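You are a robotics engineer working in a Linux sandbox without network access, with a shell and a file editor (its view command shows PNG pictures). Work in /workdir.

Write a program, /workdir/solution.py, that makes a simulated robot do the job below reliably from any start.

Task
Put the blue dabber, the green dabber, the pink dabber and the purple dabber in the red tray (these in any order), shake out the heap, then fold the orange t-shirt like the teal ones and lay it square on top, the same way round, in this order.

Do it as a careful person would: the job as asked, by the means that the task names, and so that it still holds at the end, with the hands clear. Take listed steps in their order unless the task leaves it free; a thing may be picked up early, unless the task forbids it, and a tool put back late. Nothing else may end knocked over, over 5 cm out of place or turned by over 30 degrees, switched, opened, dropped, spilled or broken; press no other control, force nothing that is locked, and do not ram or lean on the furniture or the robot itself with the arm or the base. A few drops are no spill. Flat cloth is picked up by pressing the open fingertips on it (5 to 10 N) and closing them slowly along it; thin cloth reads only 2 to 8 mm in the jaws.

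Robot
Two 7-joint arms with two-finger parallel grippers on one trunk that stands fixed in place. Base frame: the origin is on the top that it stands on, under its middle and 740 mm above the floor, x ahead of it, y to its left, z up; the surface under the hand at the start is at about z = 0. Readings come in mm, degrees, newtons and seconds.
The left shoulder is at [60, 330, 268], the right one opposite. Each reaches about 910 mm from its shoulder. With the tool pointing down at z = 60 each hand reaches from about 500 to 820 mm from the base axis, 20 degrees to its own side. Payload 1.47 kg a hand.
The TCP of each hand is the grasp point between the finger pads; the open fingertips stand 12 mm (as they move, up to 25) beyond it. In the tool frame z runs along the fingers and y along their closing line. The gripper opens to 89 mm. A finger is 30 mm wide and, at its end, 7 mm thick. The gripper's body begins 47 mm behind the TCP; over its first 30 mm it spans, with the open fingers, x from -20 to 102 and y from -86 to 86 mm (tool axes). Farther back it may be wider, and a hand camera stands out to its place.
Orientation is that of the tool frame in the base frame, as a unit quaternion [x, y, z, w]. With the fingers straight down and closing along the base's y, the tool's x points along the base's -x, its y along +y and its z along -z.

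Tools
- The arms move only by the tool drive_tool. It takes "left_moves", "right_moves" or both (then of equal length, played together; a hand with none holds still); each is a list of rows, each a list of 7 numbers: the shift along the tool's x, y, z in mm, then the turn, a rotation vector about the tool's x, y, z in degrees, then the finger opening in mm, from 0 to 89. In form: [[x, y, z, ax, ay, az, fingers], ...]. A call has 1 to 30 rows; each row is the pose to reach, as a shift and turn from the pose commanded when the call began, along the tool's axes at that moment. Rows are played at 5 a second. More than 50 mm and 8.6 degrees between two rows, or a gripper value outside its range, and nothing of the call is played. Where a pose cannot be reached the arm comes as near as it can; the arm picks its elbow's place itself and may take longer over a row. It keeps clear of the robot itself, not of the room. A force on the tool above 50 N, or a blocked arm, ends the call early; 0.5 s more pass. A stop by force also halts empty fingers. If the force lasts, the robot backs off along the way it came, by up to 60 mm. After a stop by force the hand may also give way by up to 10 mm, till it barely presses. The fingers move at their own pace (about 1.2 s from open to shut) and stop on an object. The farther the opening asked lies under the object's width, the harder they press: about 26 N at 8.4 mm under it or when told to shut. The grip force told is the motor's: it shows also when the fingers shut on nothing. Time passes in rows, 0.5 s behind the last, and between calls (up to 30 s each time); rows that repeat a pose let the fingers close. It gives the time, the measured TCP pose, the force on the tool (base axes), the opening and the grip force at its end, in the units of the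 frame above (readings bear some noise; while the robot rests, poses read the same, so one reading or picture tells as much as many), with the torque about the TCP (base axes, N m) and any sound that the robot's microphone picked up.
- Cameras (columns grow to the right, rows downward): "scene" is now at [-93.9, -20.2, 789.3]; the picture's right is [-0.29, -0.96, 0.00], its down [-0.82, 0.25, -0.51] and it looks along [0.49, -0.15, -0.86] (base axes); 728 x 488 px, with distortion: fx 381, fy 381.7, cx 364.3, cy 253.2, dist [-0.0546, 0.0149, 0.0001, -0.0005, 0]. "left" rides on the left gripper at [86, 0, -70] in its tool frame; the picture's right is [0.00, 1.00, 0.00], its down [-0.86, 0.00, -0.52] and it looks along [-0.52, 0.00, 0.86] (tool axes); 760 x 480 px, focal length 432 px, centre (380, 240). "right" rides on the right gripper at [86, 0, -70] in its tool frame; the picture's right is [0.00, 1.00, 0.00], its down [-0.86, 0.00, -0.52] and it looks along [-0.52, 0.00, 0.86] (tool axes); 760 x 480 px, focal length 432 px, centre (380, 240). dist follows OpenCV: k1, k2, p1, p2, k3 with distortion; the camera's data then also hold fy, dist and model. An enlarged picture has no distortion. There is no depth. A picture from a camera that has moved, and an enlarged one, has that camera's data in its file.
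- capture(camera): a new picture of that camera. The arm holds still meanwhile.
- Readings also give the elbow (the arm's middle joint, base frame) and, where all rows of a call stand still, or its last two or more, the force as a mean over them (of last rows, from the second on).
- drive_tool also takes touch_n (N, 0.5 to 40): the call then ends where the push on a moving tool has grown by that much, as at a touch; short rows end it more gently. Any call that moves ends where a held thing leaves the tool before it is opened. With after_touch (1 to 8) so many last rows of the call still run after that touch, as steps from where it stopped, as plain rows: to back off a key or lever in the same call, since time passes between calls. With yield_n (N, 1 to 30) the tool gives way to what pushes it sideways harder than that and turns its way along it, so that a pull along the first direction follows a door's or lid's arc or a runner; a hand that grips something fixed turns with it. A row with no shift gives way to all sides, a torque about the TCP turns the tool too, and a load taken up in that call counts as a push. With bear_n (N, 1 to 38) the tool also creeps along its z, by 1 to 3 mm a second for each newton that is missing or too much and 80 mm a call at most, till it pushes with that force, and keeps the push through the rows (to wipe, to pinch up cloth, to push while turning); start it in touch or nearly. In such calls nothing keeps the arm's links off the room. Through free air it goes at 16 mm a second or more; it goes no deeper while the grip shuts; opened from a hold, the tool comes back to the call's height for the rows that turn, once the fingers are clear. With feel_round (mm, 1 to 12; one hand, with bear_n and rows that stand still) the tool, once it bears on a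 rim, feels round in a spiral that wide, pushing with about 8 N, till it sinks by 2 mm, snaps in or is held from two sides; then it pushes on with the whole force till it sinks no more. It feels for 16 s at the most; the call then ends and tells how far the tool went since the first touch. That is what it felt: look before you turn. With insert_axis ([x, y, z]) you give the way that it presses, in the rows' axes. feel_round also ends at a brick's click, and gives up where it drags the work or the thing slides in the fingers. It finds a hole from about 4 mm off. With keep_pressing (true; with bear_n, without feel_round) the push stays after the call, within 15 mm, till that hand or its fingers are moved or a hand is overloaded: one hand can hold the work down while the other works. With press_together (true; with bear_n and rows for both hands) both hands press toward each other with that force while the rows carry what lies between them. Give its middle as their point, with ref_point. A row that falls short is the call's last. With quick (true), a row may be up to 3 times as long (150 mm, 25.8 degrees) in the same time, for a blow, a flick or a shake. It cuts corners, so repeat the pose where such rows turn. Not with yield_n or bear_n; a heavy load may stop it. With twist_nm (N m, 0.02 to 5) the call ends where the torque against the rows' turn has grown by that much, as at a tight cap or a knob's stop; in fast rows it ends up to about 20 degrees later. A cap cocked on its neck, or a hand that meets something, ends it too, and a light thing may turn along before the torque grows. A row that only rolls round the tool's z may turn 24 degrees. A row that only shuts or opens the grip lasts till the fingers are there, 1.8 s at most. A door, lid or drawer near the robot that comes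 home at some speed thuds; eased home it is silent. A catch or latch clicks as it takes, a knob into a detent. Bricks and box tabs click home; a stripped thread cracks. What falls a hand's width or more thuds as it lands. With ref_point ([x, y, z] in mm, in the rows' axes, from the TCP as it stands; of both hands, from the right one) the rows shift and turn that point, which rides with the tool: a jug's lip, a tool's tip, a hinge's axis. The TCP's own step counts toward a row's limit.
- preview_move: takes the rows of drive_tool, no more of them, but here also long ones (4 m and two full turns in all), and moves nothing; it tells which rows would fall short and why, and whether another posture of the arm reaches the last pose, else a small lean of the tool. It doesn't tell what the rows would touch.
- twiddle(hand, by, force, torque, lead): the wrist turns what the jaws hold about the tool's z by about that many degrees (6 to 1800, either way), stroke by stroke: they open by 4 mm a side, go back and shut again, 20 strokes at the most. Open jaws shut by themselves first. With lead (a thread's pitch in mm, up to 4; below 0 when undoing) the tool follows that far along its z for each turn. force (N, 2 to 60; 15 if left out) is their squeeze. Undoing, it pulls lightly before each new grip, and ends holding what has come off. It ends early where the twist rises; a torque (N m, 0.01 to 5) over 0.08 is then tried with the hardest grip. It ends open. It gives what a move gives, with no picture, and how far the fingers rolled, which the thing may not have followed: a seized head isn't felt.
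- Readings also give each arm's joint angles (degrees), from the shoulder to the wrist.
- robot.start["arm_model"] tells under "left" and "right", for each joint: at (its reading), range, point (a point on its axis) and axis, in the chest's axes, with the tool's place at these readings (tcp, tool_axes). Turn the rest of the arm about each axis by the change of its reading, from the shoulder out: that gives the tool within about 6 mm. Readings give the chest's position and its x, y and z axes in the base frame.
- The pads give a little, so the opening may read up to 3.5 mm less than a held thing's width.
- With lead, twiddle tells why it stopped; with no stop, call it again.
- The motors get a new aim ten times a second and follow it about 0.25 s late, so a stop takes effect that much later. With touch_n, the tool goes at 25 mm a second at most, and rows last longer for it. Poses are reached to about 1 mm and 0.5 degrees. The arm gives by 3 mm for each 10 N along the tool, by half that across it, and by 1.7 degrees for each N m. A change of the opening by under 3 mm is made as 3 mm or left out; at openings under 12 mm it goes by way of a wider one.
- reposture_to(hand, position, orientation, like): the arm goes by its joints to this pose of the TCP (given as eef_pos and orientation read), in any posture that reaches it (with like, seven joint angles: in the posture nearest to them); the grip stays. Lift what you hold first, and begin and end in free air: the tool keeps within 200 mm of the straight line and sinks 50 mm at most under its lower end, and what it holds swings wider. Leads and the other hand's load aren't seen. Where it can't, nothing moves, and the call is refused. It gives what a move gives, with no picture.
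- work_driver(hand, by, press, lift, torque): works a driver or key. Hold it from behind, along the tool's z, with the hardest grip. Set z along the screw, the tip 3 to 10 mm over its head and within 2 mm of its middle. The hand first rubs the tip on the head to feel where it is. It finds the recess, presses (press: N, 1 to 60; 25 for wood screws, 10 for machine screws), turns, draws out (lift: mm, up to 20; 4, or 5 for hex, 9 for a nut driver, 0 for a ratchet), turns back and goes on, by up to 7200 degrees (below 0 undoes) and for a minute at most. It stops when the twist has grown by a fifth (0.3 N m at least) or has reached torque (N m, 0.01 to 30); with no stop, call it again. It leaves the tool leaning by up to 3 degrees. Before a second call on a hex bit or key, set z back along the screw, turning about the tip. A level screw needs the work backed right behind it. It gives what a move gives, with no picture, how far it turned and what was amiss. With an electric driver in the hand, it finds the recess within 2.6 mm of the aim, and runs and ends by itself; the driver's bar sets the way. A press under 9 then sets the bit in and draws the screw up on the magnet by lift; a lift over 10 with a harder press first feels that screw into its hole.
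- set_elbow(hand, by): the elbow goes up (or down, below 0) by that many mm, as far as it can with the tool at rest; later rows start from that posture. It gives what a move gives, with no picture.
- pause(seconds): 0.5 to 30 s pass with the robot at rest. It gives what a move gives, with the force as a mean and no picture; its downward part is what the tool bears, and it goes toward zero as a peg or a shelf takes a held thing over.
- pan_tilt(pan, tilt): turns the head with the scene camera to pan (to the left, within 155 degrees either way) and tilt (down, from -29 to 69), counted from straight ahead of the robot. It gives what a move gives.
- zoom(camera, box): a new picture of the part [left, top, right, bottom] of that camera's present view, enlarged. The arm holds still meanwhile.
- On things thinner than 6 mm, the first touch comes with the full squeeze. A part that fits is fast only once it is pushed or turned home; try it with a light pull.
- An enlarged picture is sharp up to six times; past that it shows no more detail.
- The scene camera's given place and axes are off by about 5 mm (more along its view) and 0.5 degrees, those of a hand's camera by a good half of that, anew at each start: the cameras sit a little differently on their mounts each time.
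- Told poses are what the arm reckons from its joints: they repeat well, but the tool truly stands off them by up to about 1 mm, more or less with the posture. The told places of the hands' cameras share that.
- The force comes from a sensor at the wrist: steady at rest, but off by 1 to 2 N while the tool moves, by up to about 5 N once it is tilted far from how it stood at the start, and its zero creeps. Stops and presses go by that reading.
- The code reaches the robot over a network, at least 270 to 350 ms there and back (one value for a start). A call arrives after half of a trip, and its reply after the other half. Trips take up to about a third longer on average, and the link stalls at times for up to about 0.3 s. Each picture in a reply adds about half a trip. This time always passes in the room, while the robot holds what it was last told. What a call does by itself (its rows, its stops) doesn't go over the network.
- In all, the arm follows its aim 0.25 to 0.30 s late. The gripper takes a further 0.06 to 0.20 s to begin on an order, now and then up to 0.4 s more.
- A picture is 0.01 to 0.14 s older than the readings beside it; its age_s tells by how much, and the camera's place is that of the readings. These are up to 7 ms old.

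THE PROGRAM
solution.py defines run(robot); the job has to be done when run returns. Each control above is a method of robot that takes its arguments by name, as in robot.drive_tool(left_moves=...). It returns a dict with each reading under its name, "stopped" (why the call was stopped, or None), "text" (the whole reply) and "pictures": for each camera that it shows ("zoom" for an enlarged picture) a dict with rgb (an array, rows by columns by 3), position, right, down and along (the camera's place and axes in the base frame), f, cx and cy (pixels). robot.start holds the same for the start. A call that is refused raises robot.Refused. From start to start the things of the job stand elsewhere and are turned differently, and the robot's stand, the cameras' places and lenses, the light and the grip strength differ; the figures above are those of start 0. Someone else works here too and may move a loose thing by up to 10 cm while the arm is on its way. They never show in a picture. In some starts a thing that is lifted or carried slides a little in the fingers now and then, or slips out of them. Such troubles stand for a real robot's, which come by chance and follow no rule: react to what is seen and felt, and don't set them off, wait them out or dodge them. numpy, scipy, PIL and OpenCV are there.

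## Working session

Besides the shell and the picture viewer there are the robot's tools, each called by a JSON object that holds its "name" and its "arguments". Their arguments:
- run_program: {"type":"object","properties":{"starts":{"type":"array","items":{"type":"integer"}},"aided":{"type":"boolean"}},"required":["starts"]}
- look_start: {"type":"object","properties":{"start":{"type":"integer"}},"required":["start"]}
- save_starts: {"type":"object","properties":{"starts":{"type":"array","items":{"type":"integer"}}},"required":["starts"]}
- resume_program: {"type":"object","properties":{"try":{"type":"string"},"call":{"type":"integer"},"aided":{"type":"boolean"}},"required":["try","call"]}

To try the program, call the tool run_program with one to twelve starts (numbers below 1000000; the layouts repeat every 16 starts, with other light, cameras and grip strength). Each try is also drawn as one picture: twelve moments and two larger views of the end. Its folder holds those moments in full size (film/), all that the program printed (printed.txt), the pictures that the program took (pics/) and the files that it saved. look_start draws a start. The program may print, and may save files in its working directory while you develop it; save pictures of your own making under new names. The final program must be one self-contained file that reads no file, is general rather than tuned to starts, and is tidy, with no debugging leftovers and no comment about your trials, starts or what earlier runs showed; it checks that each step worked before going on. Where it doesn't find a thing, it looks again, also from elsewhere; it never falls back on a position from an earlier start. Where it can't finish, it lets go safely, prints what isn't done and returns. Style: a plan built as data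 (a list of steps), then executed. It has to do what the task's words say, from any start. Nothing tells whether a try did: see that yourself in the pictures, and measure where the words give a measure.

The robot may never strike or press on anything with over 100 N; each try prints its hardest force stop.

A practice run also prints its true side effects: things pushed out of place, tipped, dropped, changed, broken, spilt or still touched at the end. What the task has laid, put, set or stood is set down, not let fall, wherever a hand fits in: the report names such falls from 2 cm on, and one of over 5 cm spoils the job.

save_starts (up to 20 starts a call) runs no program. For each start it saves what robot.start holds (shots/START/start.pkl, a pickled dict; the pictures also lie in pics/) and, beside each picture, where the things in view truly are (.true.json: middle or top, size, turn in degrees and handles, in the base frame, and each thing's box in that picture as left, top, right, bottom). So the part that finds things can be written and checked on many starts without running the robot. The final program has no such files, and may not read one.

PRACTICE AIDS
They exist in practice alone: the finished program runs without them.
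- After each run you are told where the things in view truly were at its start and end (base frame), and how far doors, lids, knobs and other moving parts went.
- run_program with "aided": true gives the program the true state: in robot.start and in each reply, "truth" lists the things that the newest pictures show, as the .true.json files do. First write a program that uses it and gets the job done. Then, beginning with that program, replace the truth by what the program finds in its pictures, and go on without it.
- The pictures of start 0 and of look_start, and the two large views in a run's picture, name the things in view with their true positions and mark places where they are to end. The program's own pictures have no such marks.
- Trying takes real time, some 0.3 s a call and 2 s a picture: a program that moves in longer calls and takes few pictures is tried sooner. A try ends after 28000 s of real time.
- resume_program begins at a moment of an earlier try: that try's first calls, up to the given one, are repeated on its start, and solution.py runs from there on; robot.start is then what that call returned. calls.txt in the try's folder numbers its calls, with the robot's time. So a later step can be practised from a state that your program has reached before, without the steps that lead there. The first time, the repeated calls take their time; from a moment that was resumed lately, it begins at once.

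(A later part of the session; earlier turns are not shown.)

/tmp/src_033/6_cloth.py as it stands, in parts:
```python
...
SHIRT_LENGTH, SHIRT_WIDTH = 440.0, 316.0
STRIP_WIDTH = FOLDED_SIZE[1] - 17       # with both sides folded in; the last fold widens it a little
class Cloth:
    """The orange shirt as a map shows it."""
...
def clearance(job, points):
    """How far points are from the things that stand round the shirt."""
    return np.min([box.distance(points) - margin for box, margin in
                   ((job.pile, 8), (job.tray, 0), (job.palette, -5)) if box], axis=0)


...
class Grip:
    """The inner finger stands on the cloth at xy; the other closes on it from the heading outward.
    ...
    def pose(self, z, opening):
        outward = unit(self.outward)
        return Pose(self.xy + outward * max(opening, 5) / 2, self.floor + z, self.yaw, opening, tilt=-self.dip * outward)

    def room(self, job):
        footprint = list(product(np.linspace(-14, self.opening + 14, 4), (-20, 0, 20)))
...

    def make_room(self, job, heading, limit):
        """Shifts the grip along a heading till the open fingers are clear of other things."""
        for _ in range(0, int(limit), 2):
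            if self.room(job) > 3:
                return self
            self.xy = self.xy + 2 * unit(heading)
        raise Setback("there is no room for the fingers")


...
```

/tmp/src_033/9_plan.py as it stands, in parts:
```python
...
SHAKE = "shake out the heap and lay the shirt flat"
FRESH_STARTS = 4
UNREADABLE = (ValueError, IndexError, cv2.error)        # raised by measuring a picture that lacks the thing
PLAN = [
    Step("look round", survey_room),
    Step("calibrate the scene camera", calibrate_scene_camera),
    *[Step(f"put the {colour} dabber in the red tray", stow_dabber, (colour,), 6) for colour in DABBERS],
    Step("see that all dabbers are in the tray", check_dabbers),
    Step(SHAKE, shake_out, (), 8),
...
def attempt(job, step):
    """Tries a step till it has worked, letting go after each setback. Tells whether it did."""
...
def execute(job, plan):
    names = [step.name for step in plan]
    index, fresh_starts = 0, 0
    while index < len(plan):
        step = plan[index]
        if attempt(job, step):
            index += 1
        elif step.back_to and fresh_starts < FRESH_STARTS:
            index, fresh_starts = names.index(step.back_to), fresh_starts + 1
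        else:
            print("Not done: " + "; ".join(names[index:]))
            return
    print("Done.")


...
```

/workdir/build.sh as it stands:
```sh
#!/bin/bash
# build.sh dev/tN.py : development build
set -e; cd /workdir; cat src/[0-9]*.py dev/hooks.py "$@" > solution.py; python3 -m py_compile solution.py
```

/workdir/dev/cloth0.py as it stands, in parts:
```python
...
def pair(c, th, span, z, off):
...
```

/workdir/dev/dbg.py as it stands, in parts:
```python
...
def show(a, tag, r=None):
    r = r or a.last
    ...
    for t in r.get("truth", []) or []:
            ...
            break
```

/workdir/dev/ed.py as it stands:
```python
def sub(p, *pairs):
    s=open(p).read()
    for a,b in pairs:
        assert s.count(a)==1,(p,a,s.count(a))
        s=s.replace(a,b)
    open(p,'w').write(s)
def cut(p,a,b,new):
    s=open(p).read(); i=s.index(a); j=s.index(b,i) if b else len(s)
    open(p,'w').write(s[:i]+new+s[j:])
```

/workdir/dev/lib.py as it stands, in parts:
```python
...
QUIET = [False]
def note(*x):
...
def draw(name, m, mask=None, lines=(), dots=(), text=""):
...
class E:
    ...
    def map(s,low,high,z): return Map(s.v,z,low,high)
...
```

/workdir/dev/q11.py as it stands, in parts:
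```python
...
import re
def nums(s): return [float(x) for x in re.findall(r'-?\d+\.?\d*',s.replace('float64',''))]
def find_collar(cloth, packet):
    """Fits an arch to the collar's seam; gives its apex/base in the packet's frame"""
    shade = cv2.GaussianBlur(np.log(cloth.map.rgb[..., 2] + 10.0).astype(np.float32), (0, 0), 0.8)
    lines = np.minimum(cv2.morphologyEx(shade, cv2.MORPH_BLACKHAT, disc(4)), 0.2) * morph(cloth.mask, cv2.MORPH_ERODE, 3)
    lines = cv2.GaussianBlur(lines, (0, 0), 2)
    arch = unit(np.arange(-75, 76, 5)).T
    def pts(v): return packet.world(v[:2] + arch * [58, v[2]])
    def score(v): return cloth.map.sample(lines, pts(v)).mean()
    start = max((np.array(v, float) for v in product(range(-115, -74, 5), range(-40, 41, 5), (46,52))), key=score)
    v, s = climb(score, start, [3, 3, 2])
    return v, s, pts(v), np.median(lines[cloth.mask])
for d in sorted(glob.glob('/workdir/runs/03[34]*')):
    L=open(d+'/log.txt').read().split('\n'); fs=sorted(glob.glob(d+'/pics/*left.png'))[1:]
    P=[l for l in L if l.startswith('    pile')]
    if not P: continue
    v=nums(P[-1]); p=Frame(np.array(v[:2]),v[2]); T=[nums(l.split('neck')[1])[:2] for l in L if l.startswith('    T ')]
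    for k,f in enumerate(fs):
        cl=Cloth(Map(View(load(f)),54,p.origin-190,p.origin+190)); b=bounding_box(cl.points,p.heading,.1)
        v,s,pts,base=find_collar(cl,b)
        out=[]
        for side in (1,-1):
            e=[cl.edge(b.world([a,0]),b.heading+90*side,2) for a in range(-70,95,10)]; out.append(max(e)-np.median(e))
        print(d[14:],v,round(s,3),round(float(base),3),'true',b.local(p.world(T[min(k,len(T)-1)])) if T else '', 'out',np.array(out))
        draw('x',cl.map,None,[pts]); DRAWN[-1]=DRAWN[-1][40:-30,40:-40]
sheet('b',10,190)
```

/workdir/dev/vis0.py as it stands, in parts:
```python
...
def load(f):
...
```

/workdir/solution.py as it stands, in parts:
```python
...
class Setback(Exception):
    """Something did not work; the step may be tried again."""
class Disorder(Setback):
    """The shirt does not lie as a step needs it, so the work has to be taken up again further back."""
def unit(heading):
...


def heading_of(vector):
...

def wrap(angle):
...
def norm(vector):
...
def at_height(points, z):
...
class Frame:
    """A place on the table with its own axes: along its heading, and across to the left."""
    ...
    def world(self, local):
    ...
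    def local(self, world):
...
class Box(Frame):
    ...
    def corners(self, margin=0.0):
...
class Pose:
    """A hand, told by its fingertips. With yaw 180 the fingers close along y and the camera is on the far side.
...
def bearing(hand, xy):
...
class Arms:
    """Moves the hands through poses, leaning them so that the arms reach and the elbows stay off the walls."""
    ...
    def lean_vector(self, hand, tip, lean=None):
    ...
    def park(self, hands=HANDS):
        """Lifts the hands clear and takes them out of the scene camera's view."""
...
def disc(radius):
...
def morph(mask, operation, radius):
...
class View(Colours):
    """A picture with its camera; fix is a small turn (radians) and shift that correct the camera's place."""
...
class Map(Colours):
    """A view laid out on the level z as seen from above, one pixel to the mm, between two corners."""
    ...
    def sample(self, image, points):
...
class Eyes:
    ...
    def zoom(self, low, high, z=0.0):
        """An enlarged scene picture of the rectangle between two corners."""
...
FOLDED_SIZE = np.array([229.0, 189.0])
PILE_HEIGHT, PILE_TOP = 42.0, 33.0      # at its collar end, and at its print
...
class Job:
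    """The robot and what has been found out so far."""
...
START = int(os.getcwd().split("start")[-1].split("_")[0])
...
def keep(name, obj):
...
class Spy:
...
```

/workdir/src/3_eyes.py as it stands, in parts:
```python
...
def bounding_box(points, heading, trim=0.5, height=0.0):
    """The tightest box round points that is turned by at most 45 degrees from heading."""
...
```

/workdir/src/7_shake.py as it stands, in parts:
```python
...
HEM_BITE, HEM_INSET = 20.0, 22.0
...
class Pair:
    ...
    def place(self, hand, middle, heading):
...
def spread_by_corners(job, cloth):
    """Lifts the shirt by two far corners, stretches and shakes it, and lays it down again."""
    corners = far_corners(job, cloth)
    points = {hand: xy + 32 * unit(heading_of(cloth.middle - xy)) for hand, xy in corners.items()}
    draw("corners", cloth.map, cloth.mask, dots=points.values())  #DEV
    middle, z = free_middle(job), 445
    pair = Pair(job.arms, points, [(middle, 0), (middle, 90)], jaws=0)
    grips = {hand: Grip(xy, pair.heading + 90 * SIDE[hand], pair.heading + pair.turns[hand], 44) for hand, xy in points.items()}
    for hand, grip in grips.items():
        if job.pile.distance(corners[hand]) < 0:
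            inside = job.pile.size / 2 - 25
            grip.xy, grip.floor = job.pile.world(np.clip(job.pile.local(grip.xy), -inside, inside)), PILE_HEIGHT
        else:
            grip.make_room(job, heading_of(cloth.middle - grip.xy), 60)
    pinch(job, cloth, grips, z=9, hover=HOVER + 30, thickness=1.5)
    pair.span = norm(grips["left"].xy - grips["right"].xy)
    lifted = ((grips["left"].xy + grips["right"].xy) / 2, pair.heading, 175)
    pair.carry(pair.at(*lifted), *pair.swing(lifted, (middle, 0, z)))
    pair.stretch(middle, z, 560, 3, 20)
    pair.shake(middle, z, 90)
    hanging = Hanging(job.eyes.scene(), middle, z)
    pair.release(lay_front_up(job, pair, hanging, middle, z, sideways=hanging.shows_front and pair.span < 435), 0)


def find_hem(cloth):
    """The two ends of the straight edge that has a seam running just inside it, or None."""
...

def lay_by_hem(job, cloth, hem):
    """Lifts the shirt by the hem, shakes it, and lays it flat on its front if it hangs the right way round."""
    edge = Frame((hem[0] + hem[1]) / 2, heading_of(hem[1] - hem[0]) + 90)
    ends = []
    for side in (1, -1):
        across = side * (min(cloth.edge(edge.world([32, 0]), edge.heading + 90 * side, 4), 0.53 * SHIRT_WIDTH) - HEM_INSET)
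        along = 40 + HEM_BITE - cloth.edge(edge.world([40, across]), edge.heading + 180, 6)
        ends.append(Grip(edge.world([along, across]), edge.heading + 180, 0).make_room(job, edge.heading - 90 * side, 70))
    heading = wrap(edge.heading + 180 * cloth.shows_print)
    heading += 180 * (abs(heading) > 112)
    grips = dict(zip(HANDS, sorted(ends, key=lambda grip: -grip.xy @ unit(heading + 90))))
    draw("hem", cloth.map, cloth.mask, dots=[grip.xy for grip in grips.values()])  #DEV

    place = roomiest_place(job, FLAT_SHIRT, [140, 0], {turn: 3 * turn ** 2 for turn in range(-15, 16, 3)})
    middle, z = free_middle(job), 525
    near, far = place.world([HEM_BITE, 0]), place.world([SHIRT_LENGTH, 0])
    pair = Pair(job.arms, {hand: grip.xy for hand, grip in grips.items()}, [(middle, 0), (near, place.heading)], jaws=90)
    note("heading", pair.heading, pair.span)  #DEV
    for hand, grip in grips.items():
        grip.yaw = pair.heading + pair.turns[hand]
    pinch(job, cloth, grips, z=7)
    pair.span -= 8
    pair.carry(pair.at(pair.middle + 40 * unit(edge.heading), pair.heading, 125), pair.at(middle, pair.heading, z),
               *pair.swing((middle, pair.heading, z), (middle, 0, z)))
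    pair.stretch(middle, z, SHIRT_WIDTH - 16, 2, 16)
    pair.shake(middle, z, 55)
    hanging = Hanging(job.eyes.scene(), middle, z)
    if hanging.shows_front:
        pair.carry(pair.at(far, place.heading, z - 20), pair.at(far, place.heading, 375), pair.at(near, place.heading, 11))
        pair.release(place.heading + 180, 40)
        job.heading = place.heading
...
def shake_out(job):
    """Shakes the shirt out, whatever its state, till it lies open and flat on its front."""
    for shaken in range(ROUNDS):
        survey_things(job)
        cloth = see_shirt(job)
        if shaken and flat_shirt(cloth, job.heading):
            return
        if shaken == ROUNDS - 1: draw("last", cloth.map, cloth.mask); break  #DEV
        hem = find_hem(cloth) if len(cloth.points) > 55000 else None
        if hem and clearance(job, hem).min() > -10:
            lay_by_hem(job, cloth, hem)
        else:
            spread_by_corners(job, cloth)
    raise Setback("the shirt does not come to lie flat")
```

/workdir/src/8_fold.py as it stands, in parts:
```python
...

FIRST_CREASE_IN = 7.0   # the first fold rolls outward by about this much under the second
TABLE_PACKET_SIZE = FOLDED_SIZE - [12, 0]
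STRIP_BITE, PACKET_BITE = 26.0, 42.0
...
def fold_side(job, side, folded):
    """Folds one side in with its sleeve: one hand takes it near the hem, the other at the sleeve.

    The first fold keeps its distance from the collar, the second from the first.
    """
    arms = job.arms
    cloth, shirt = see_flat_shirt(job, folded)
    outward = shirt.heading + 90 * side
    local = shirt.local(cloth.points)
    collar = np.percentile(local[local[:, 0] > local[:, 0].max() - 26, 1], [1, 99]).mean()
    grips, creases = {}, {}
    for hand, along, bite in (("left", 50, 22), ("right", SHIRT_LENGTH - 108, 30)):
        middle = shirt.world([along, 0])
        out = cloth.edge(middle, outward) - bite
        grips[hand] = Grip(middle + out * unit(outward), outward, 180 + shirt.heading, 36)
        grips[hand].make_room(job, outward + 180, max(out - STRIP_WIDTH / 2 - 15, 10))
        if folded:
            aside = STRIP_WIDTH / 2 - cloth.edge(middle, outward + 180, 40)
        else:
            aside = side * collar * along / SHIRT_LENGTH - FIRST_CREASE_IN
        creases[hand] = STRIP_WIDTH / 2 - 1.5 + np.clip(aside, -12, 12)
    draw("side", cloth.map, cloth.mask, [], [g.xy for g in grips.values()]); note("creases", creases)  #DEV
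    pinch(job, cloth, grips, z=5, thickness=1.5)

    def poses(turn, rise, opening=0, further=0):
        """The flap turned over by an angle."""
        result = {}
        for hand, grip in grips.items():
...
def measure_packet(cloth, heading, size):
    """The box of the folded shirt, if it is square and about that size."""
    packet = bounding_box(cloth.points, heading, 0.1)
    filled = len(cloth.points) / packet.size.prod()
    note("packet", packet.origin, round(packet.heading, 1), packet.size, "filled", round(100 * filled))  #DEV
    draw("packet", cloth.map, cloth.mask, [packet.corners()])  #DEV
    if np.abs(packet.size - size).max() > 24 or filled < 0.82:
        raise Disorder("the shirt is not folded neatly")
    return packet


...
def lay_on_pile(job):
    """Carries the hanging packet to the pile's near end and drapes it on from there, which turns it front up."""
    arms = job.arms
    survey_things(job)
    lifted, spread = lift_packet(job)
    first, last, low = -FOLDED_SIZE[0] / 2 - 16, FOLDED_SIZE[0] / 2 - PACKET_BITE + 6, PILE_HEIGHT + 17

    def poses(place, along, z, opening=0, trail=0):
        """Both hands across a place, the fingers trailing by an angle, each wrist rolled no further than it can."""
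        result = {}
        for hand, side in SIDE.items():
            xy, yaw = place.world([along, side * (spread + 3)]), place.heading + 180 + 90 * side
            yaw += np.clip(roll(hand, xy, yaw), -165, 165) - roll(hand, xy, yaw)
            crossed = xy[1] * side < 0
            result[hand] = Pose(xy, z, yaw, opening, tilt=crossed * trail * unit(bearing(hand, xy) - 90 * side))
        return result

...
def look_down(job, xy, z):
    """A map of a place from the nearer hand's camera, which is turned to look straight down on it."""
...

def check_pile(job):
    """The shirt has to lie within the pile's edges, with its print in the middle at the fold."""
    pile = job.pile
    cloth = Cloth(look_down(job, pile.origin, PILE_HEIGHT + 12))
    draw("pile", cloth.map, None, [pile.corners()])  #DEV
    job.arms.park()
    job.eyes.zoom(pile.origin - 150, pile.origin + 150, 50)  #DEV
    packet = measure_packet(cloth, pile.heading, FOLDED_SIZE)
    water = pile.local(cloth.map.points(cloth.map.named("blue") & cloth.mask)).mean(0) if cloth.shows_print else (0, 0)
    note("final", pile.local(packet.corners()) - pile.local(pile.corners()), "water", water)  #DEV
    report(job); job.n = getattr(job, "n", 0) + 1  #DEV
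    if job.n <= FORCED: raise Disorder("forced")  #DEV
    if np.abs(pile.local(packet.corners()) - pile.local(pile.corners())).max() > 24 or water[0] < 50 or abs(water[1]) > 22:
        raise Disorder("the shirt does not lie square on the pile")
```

View /workdir/pics/b.png

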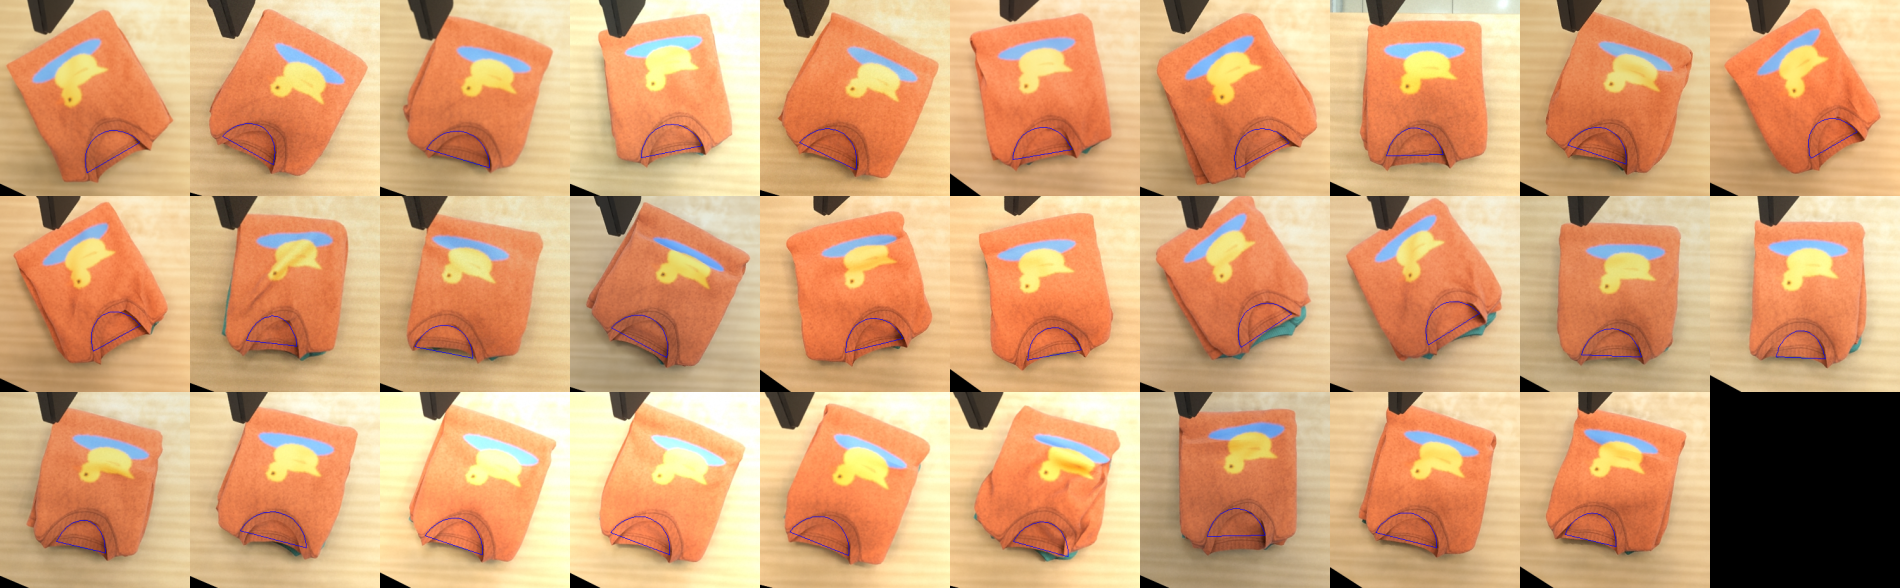

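```bash
cd /workdir && cat > /tmp/e.py <<'EOF'
exec(open('/workdir/dev/ed.py').read())
F='/workdir/src/8_fold.py'
sub(F,
('FIRST_CREASE_IN = 7.0   # the first fold rolls outward by about this much under the second\n',''),
('''    The first fold keeps its distance from the collar, the second from the first.
''','''    The first fold keeps its distance from the collar, less what it rolls outward later; the second keeps its
    distance from the first.
'''),
('for hand, along, bite in (("left", 50, 22), ("right", SHIRT_LENGTH - 108, 30)):','for hand, along, bite, rolls_out in (("left", 50, 22, 8), ("right", SHIRT_LENGTH - 108, 30, 4)):'),
('- FIRST_CREASE_IN','- rolls_out'),
('''    """The box of the folded shirt, if it is square and about that size."""''','''    """The box of the folded shirt, if it is square and about that size, and nothing sticks out at its sides."""'''),
('''    note("packet", packet.origin, round(packet.heading, 1), packet.size, "filled", round(100 * filled))  #DEV
''','''    sides = np.array([[cloth.edge(packet.world([along, 0]), packet.heading + turn, 2) for along in range(-80, 81, 10)]
                      for turn in (90, -90)])
    sticks_out = (sides.max(1) - np.median(sides, 1)).max()
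    note("packet", packet.origin, round(packet.heading, 1), packet.size, "out", round(sticks_out), "filled", round(100 * filled))  #DEV
'''),
('> 24 or filled < 0.82:','> 23 or filled < 0.87 or sticks_out > 15:'),
('FOLDED_SIZE[0] / 2 - PACKET_BITE + 6,','FOLDED_SIZE[0] / 2 - PACKET_BITE + 2,'),
('-FOLDED_SIZE[0] / 2 - 16,','-FOLDED_SIZE[0] / 2 - 19,'),
('''            xy, yaw = place.world([along, side * (spread + 3)]), place.heading + 180 + 90 * side
''','''            xy, yaw = place.world([along, side * (spread + 3)]), place.heading + 180 + 90 * side
            lean = max(arms.lean_vector(hand, at_height(xy, z)) @ unit(place.heading), 0)
            xy -= 0.6 * lean * unit(place.heading)      # the cloth has further to go round fingers that lean forward
'''),
('''            result[hand] = Pose(xy, z, yaw, opening, tilt=crossed * trail * unit(bearing(hand, xy) - 90 * side))
''','''            result[hand] = Pose(xy, z + opening / 2 * np.sin(np.radians(lean)), yaw, opening,
                                tilt=crossed * trail * unit(bearing(hand, xy) - 90 * side))
'''))
cut(F,'def check_pile(job):',None,'''def find_collar(cloth, packet):
    """How far the arch of the collar is from the packet's middle line, or None if it does not show."""
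    shade = cv2.GaussianBlur(np.log(cloth.map.rgb[..., 2] + 10.0), (0, 0), 0.8)
    lines = np.minimum(cv2.morphologyEx(shade, cv2.MORPH_BLACKHAT, disc(4)), 0.2) * morph(cloth.mask, cv2.MORPH_ERODE, 3)
    lines = cv2.GaussianBlur(lines, (0, 0), 2)
    arch = unit(np.arange(-75, 76, 5)).T * [58, 48]
    middles = np.array(list(product(range(-124, -89, 2), range(-40, 41, 2))))
    scores = cloth.map.sample(lines, packet.world(middles[:, None] + arch)).mean(1)
    note("collar", middles[np.argmax(scores)], round(scores.max(), 3))  #DEV
    return middles[np.argmax(scores), 1] if scores.max() > 0.045 else None


def check_pile(job):
    """The shirt has to lie even with the pile's edges, its collar in the middle of the same end as theirs."""
    pile = job.pile
    cloth = Cloth(look_down(job, pile.origin, PILE_HEIGHT + 12))
    draw("pile", cloth.map, None, [pile.corners()])  #DEV
    job.arms.park()
    job.eyes.zoom(pile.origin - 150, pile.origin + 150, 50); report(job)  #DEV
    packet = measure_packet(cloth, pile.heading, FOLDED_SIZE)
    collar = find_collar(cloth, packet)
    note("final", pile.local(packet.corners()) - pile.local(pile.corners()), "collar", collar)  #DEV
    job.n = getattr(job, "n", 0) + 1  #DEV
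    if job.n <= FORCED: raise Disorder("forced")  #DEV
    if collar is None or abs(collar) > 20:
        raise Disorder("the collar does not show in the middle")
    if np.abs(pile.local(packet.corners()) - pile.local(pile.corners())).max() > 23:
        raise Disorder("the shirt does not lie square on the pile")
''')
S='/workdir/src/7_shake.py'
cut(S,'def lay_by_hem(','    heading += 180 * (abs','''def hem_grips(job, cloth):
    """A grip near either end of the hem, or None if it does not lie open with room for both hands."""
    hem = find_hem(cloth) if len(cloth.points) > 55000 else None
    if not hem or clearance(job, hem).min() < -10:
        return None
    edge = Frame((hem[0] + hem[1]) / 2, heading_of(hem[1] - hem[0]) + 90)
    ends = []
    for side in (1, -1):
        across = side * (min(cloth.edge(edge.world([32, 0]), edge.heading + 90 * side, 4), 0.53 * SHIRT_WIDTH) - HEM_INSET)
        along = 40 + HEM_BITE - cloth.edge(edge.world([40, across]), edge.heading + 180, 6)
        ends.append(Grip(edge.world([along, across]), edge.heading + 180, 0))
        if not ends[-1].make_room(job, edge.heading - 90 * side, 50):
            return None
    return ends if norm(ends[0].xy - ends[1].xy) > 228 else None


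def lay_by_hem(job, cloth, ends):
    """Lifts the shirt by the hem, shakes it, and lays it flat on its front if it hangs the right way round."""
    inward = ends[0].outward + 180
    heading = wrap(inward + 180 * cloth.shows_print)
''')
sub(S,('40 * unit(edge.heading), pair.heading, 125','40 * unit(inward), pair.heading, 125'),
('''        hem = find_hem(cloth) if len(cloth.points) > 55000 else None
        if hem and clearance(job, hem).min() > -10:
            lay_by_hem(job, cloth, hem)
''','''        ends = hem_grips(job, cloth)
        if ends:
            lay_by_hem(job, cloth, ends)
'''),
('''        else:
            grip.make_room(job, heading_of(cloth.middle - grip.xy), 60)
''','''        elif not grip.make_room(job, heading_of(cloth.middle - grip.xy), 90):
            raise Setback("there is no room for the fingers")
'''))
sub('/workdir/src/6_cloth.py',('''are clear of other things."""
        for _ in range(0, int(limit), 2):
            if self.room(job) > 3:
                return self
            self.xy = self.xy + 2 * unit(heading)
        raise Setback("there is no room for the fingers")
''','''are clear of other things; tells whether they are."""
        for _ in range(0, int(limit), 2):
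            if self.room(job) > 3:
                return True
            self.xy = self.xy + 2 * unit(heading)
        return False
'''))
sub(F,('''        grips[hand].make_room(job, outward + 180, max(out - STRIP_WIDTH / 2 - 15, 10))
''','''        if not grips[hand].make_room(job, outward + 180, out - STRIP_WIDTH / 2 - 15):
            raise Disorder("there is no room for the fingers beside the shirt")
'''))
sub('/workdir/src/9_plan.py',('FRESH_STARTS = 4\n','FRESH_STARTS = 3        # times that each step may send the job back\n'),
('''    index, fresh_starts = 0, 0
''','''    index, sent_back = 0, []
'''),
('''        elif step.back_to and fresh_starts < FRESH_STARTS:
            index, fresh_starts = names.index(step.back_to), fresh_starts + 1
''','''        elif step.back_to and sent_back.count(index) < FRESH_STARTS:
            sent_back.append(index)
            index = names.index(step.back_to)
'''))
EOF
python3 /tmp/e.py
cat > dev/t4.py <<'EOF'

FORCED = 0
# own fault injection: (function, nth move in it, hand, share of the waypoints before the hand lets go)
FAULTS = {
 0: [("stow_dabber", 1, "right", .5)],
 1: [("stow_dabber", 6, "right", 1), ("fold_side", 1, "right", .5)],
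 2: [("shake", 1, "left", .5)],
 3: [("shake", 2, "right", .5)],
 4: [("lay_on_pile", 1, "right", .5)],
 5: [("stow_dabber", 11, "right", .5), ("fold_in_half", 1, "left", .5)],
 8: [("lay_on_pile", 2, "left", .25)],
 9: [("lay_by_hem", 2, "left", .67)],
 10: [("stow_dabber", 16, "right", 1), ("lift_packet", 1, "left", .75)],
}.get(START % 16, [])
SEEN = {}
plain_move = Arms.move
def move(self, *way, **kw):
    who = [f.name for f in traceback.extract_stack()[:-1] if f.name not in ("carry",)][-1]
    SEEN[who] = SEEN.get(who, 0) + 1
    for name, n, hand, share in FAULTS:
        if (name, n) == (who, SEEN[who]):
            k = max(int(round(len(way) * share)), 1)
            plain_move(self, *way[:k], **kw)
            o = self.aim[hand][6]
            note("FAULT", name, hand)
            plain_move(self, *[{hand: self.pose(hand, opening=35)}] * 5)
            plain_move(self, *[{hand: self.pose(hand, opening=o)}] * 4)
            return plain_move(self, *way[k:], **kw) if way[k:] else False
    return plain_move(self, *way, **kw)
Arms.move = move
def report(job):
    for t in job.arms.robot.truth or []:
        if "orange" in t["name"]: note("T", job.pile.local(np.array(t["corners"])[:, :2]).round(), "neck", job.pile.local(t["neck"][:2]).round(), t["neck"][2], "own", job.pile.local(np.array(t["own_corners"])[:, :2]).round(), t["top_z"])
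def run(robot):
    robot = Spy(robot)
    job = Job(robot)
    for s in PLAN[:2]: attempt(job, s)
    keep("fix", (job.eyes.fix, job.far_edge))
    execute(job, PLAN[2:])
EOF
./build.sh dev/t4.py && python3 dev/undef.py solution.py && cat > /tmp/t.py <<'EOF'
exec(open('/workdir/dev/lib.py').read())
c=np.array([402,303.]); cl=Cloth(Map(View(load('/workdir/runs/034_start121/pics/376_left.png')),54,c-190,c+190))
b=measure_packet(cl,-21,FOLDED_SIZE); print(find_collar(cl,b))
EOF
python3 /tmp/t.py
```

```text
undefined set()
unused {'_', '__getattr__', 'run'}
twice []
    packet [404.1 301.4] -20.5 [220.9 183.7] out 3 filled 93
    collar [-118   -4] 0.074
-4
```

```bash
cd /workdir && cat > dev/q12.py <<'EOF'
exec(open('/workdir/dev/lib.py').read())
import re
QUIET[0]=True
def nums(s): return [float(x) for x in re.findall(r'-?\d+\.?\d*',s.replace('float64',''))]
D=[]
for d in sorted(glob.glob('/workdir/runs/034*')):
    L=open(d+'/log.txt').read().split('\n'); fs=sorted(glob.glob(d+'/pics/*left.png'))[1:]
    P=[l for l in L if l.startswith('    pile')]
    if not P or d.endswith('123'): continue
    v=nums(P[-1]); p=Frame(np.array(v[:2]),v[2]); T=[nums(l.split('neck')[1])[:2] for l in L if l.startswith('    T ')]
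    for k,f in enumerate(fs):
        cloth=Cloth(Map(View(load(f)),54,p.origin-190,p.origin+190)); b=bounding_box(cloth.points,p.heading,.1)
        shade = cv2.GaussianBlur(np.log(cloth.map.rgb[..., 2] + 10.0), (0, 0), 0.8)
        lines = cv2.morphologyEx(shade, cv2.MORPH_BLACKHAT, disc(4)) * morph(cloth.mask, cv2.MORPH_ERODE, 3)
        D.append((cloth,b,lines,b.local(p.world(T[min(k,len(T)-1)]))[1]))
middles = np.array(list(product(range(-124, -89, 2), range(-40, 41, 2))))
for cap,blur,rs,ang in [(.2,2,[(58,48)],75),(.2,4,[(58,48)],75),(.12,3,[(58,46),(76,62)],75),(.12,3,[(58,44),(72,56)],65),(.12,6,[(66,52)],70),(.12,8,[(66,52)],70),(.12,4,[(58,42),(66,50),(74,58)],70),(.2,3,[(58,43)],70)]:
    arch=np.vstack([unit(np.arange(-ang,ang+1,5)).T*r for r in rs]); e=[]; sc=[]
    for cloth,b,lines,t in D:
        l=cv2.GaussianBlur(np.minimum(lines,cap),(0,0),blur)
        s=cloth.map.sample(l,b.world(middles[:,None]+arch)).mean(1); e.append(middles[np.argmax(s),1]-t); sc.append(s.max()/np.median(l[cloth.mask]))
    print(cap,blur,rs,ang,'err',round(np.mean(e),1),round(np.std(e),1),round(np.abs(e).max()),'score',round(min(sc),2))
EOF
python3 dev/q12.py
```

```text
0.2 2 [(58, 48)] 75 err 0.6 6.5 12 score 2.93
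0.2 4 [(58, 48)] 75 err 0.9 5.6 10 score 2.12
0.12 3 [(58, 46), (76, 62)] 75 err -6.5 7.0 17 score 2.03
0.12 3 [(58, 44), (72, 56)] 65 err -5.8 6.9 16 score 1.94
0.12 6 [(66, 52)] 70 err 2.3 7.4 17 score 1.73
0.12 8 [(66, 52)] 70 err -0.8 6.0 12 score 1.68
0.12 4 [(58, 42), (66, 50), (74, 58)] 70 err -4.7 6.2 14 score 1.73
0.2 3 [(58, 43)] 70 err -2.9 6.4 14 score 2.63
```

```bash
cd /workdir && cat > /tmp/e.py <<'EOF'
exec(open('/workdir/dev/ed.py').read())
sub('/workdir/src/8_fold.py',('lines = cv2.GaussianBlur(lines, (0, 0), 2)','lines = cv2.GaussianBlur(lines, (0, 0), 4)'),
('scores.max() > 0.045 else','scores.max() > 1.4 * np.median(lines[cloth.mask]) else'),('abs(collar) > 20','abs(collar) > 21'),
('round(scores.max(), 3))','round(scores.max() / np.median(lines[cloth.mask]), 2))'))
EOF
python3 /tmp/e.py && ./build.sh dev/t4.py && python3 /tmp/t.py && echo built
```

```text
    packet [404.1 301.4] -20.5 [220.9 183.7] out 3 filled 93
    collar [-118   -2] 4.11
-2
built
```

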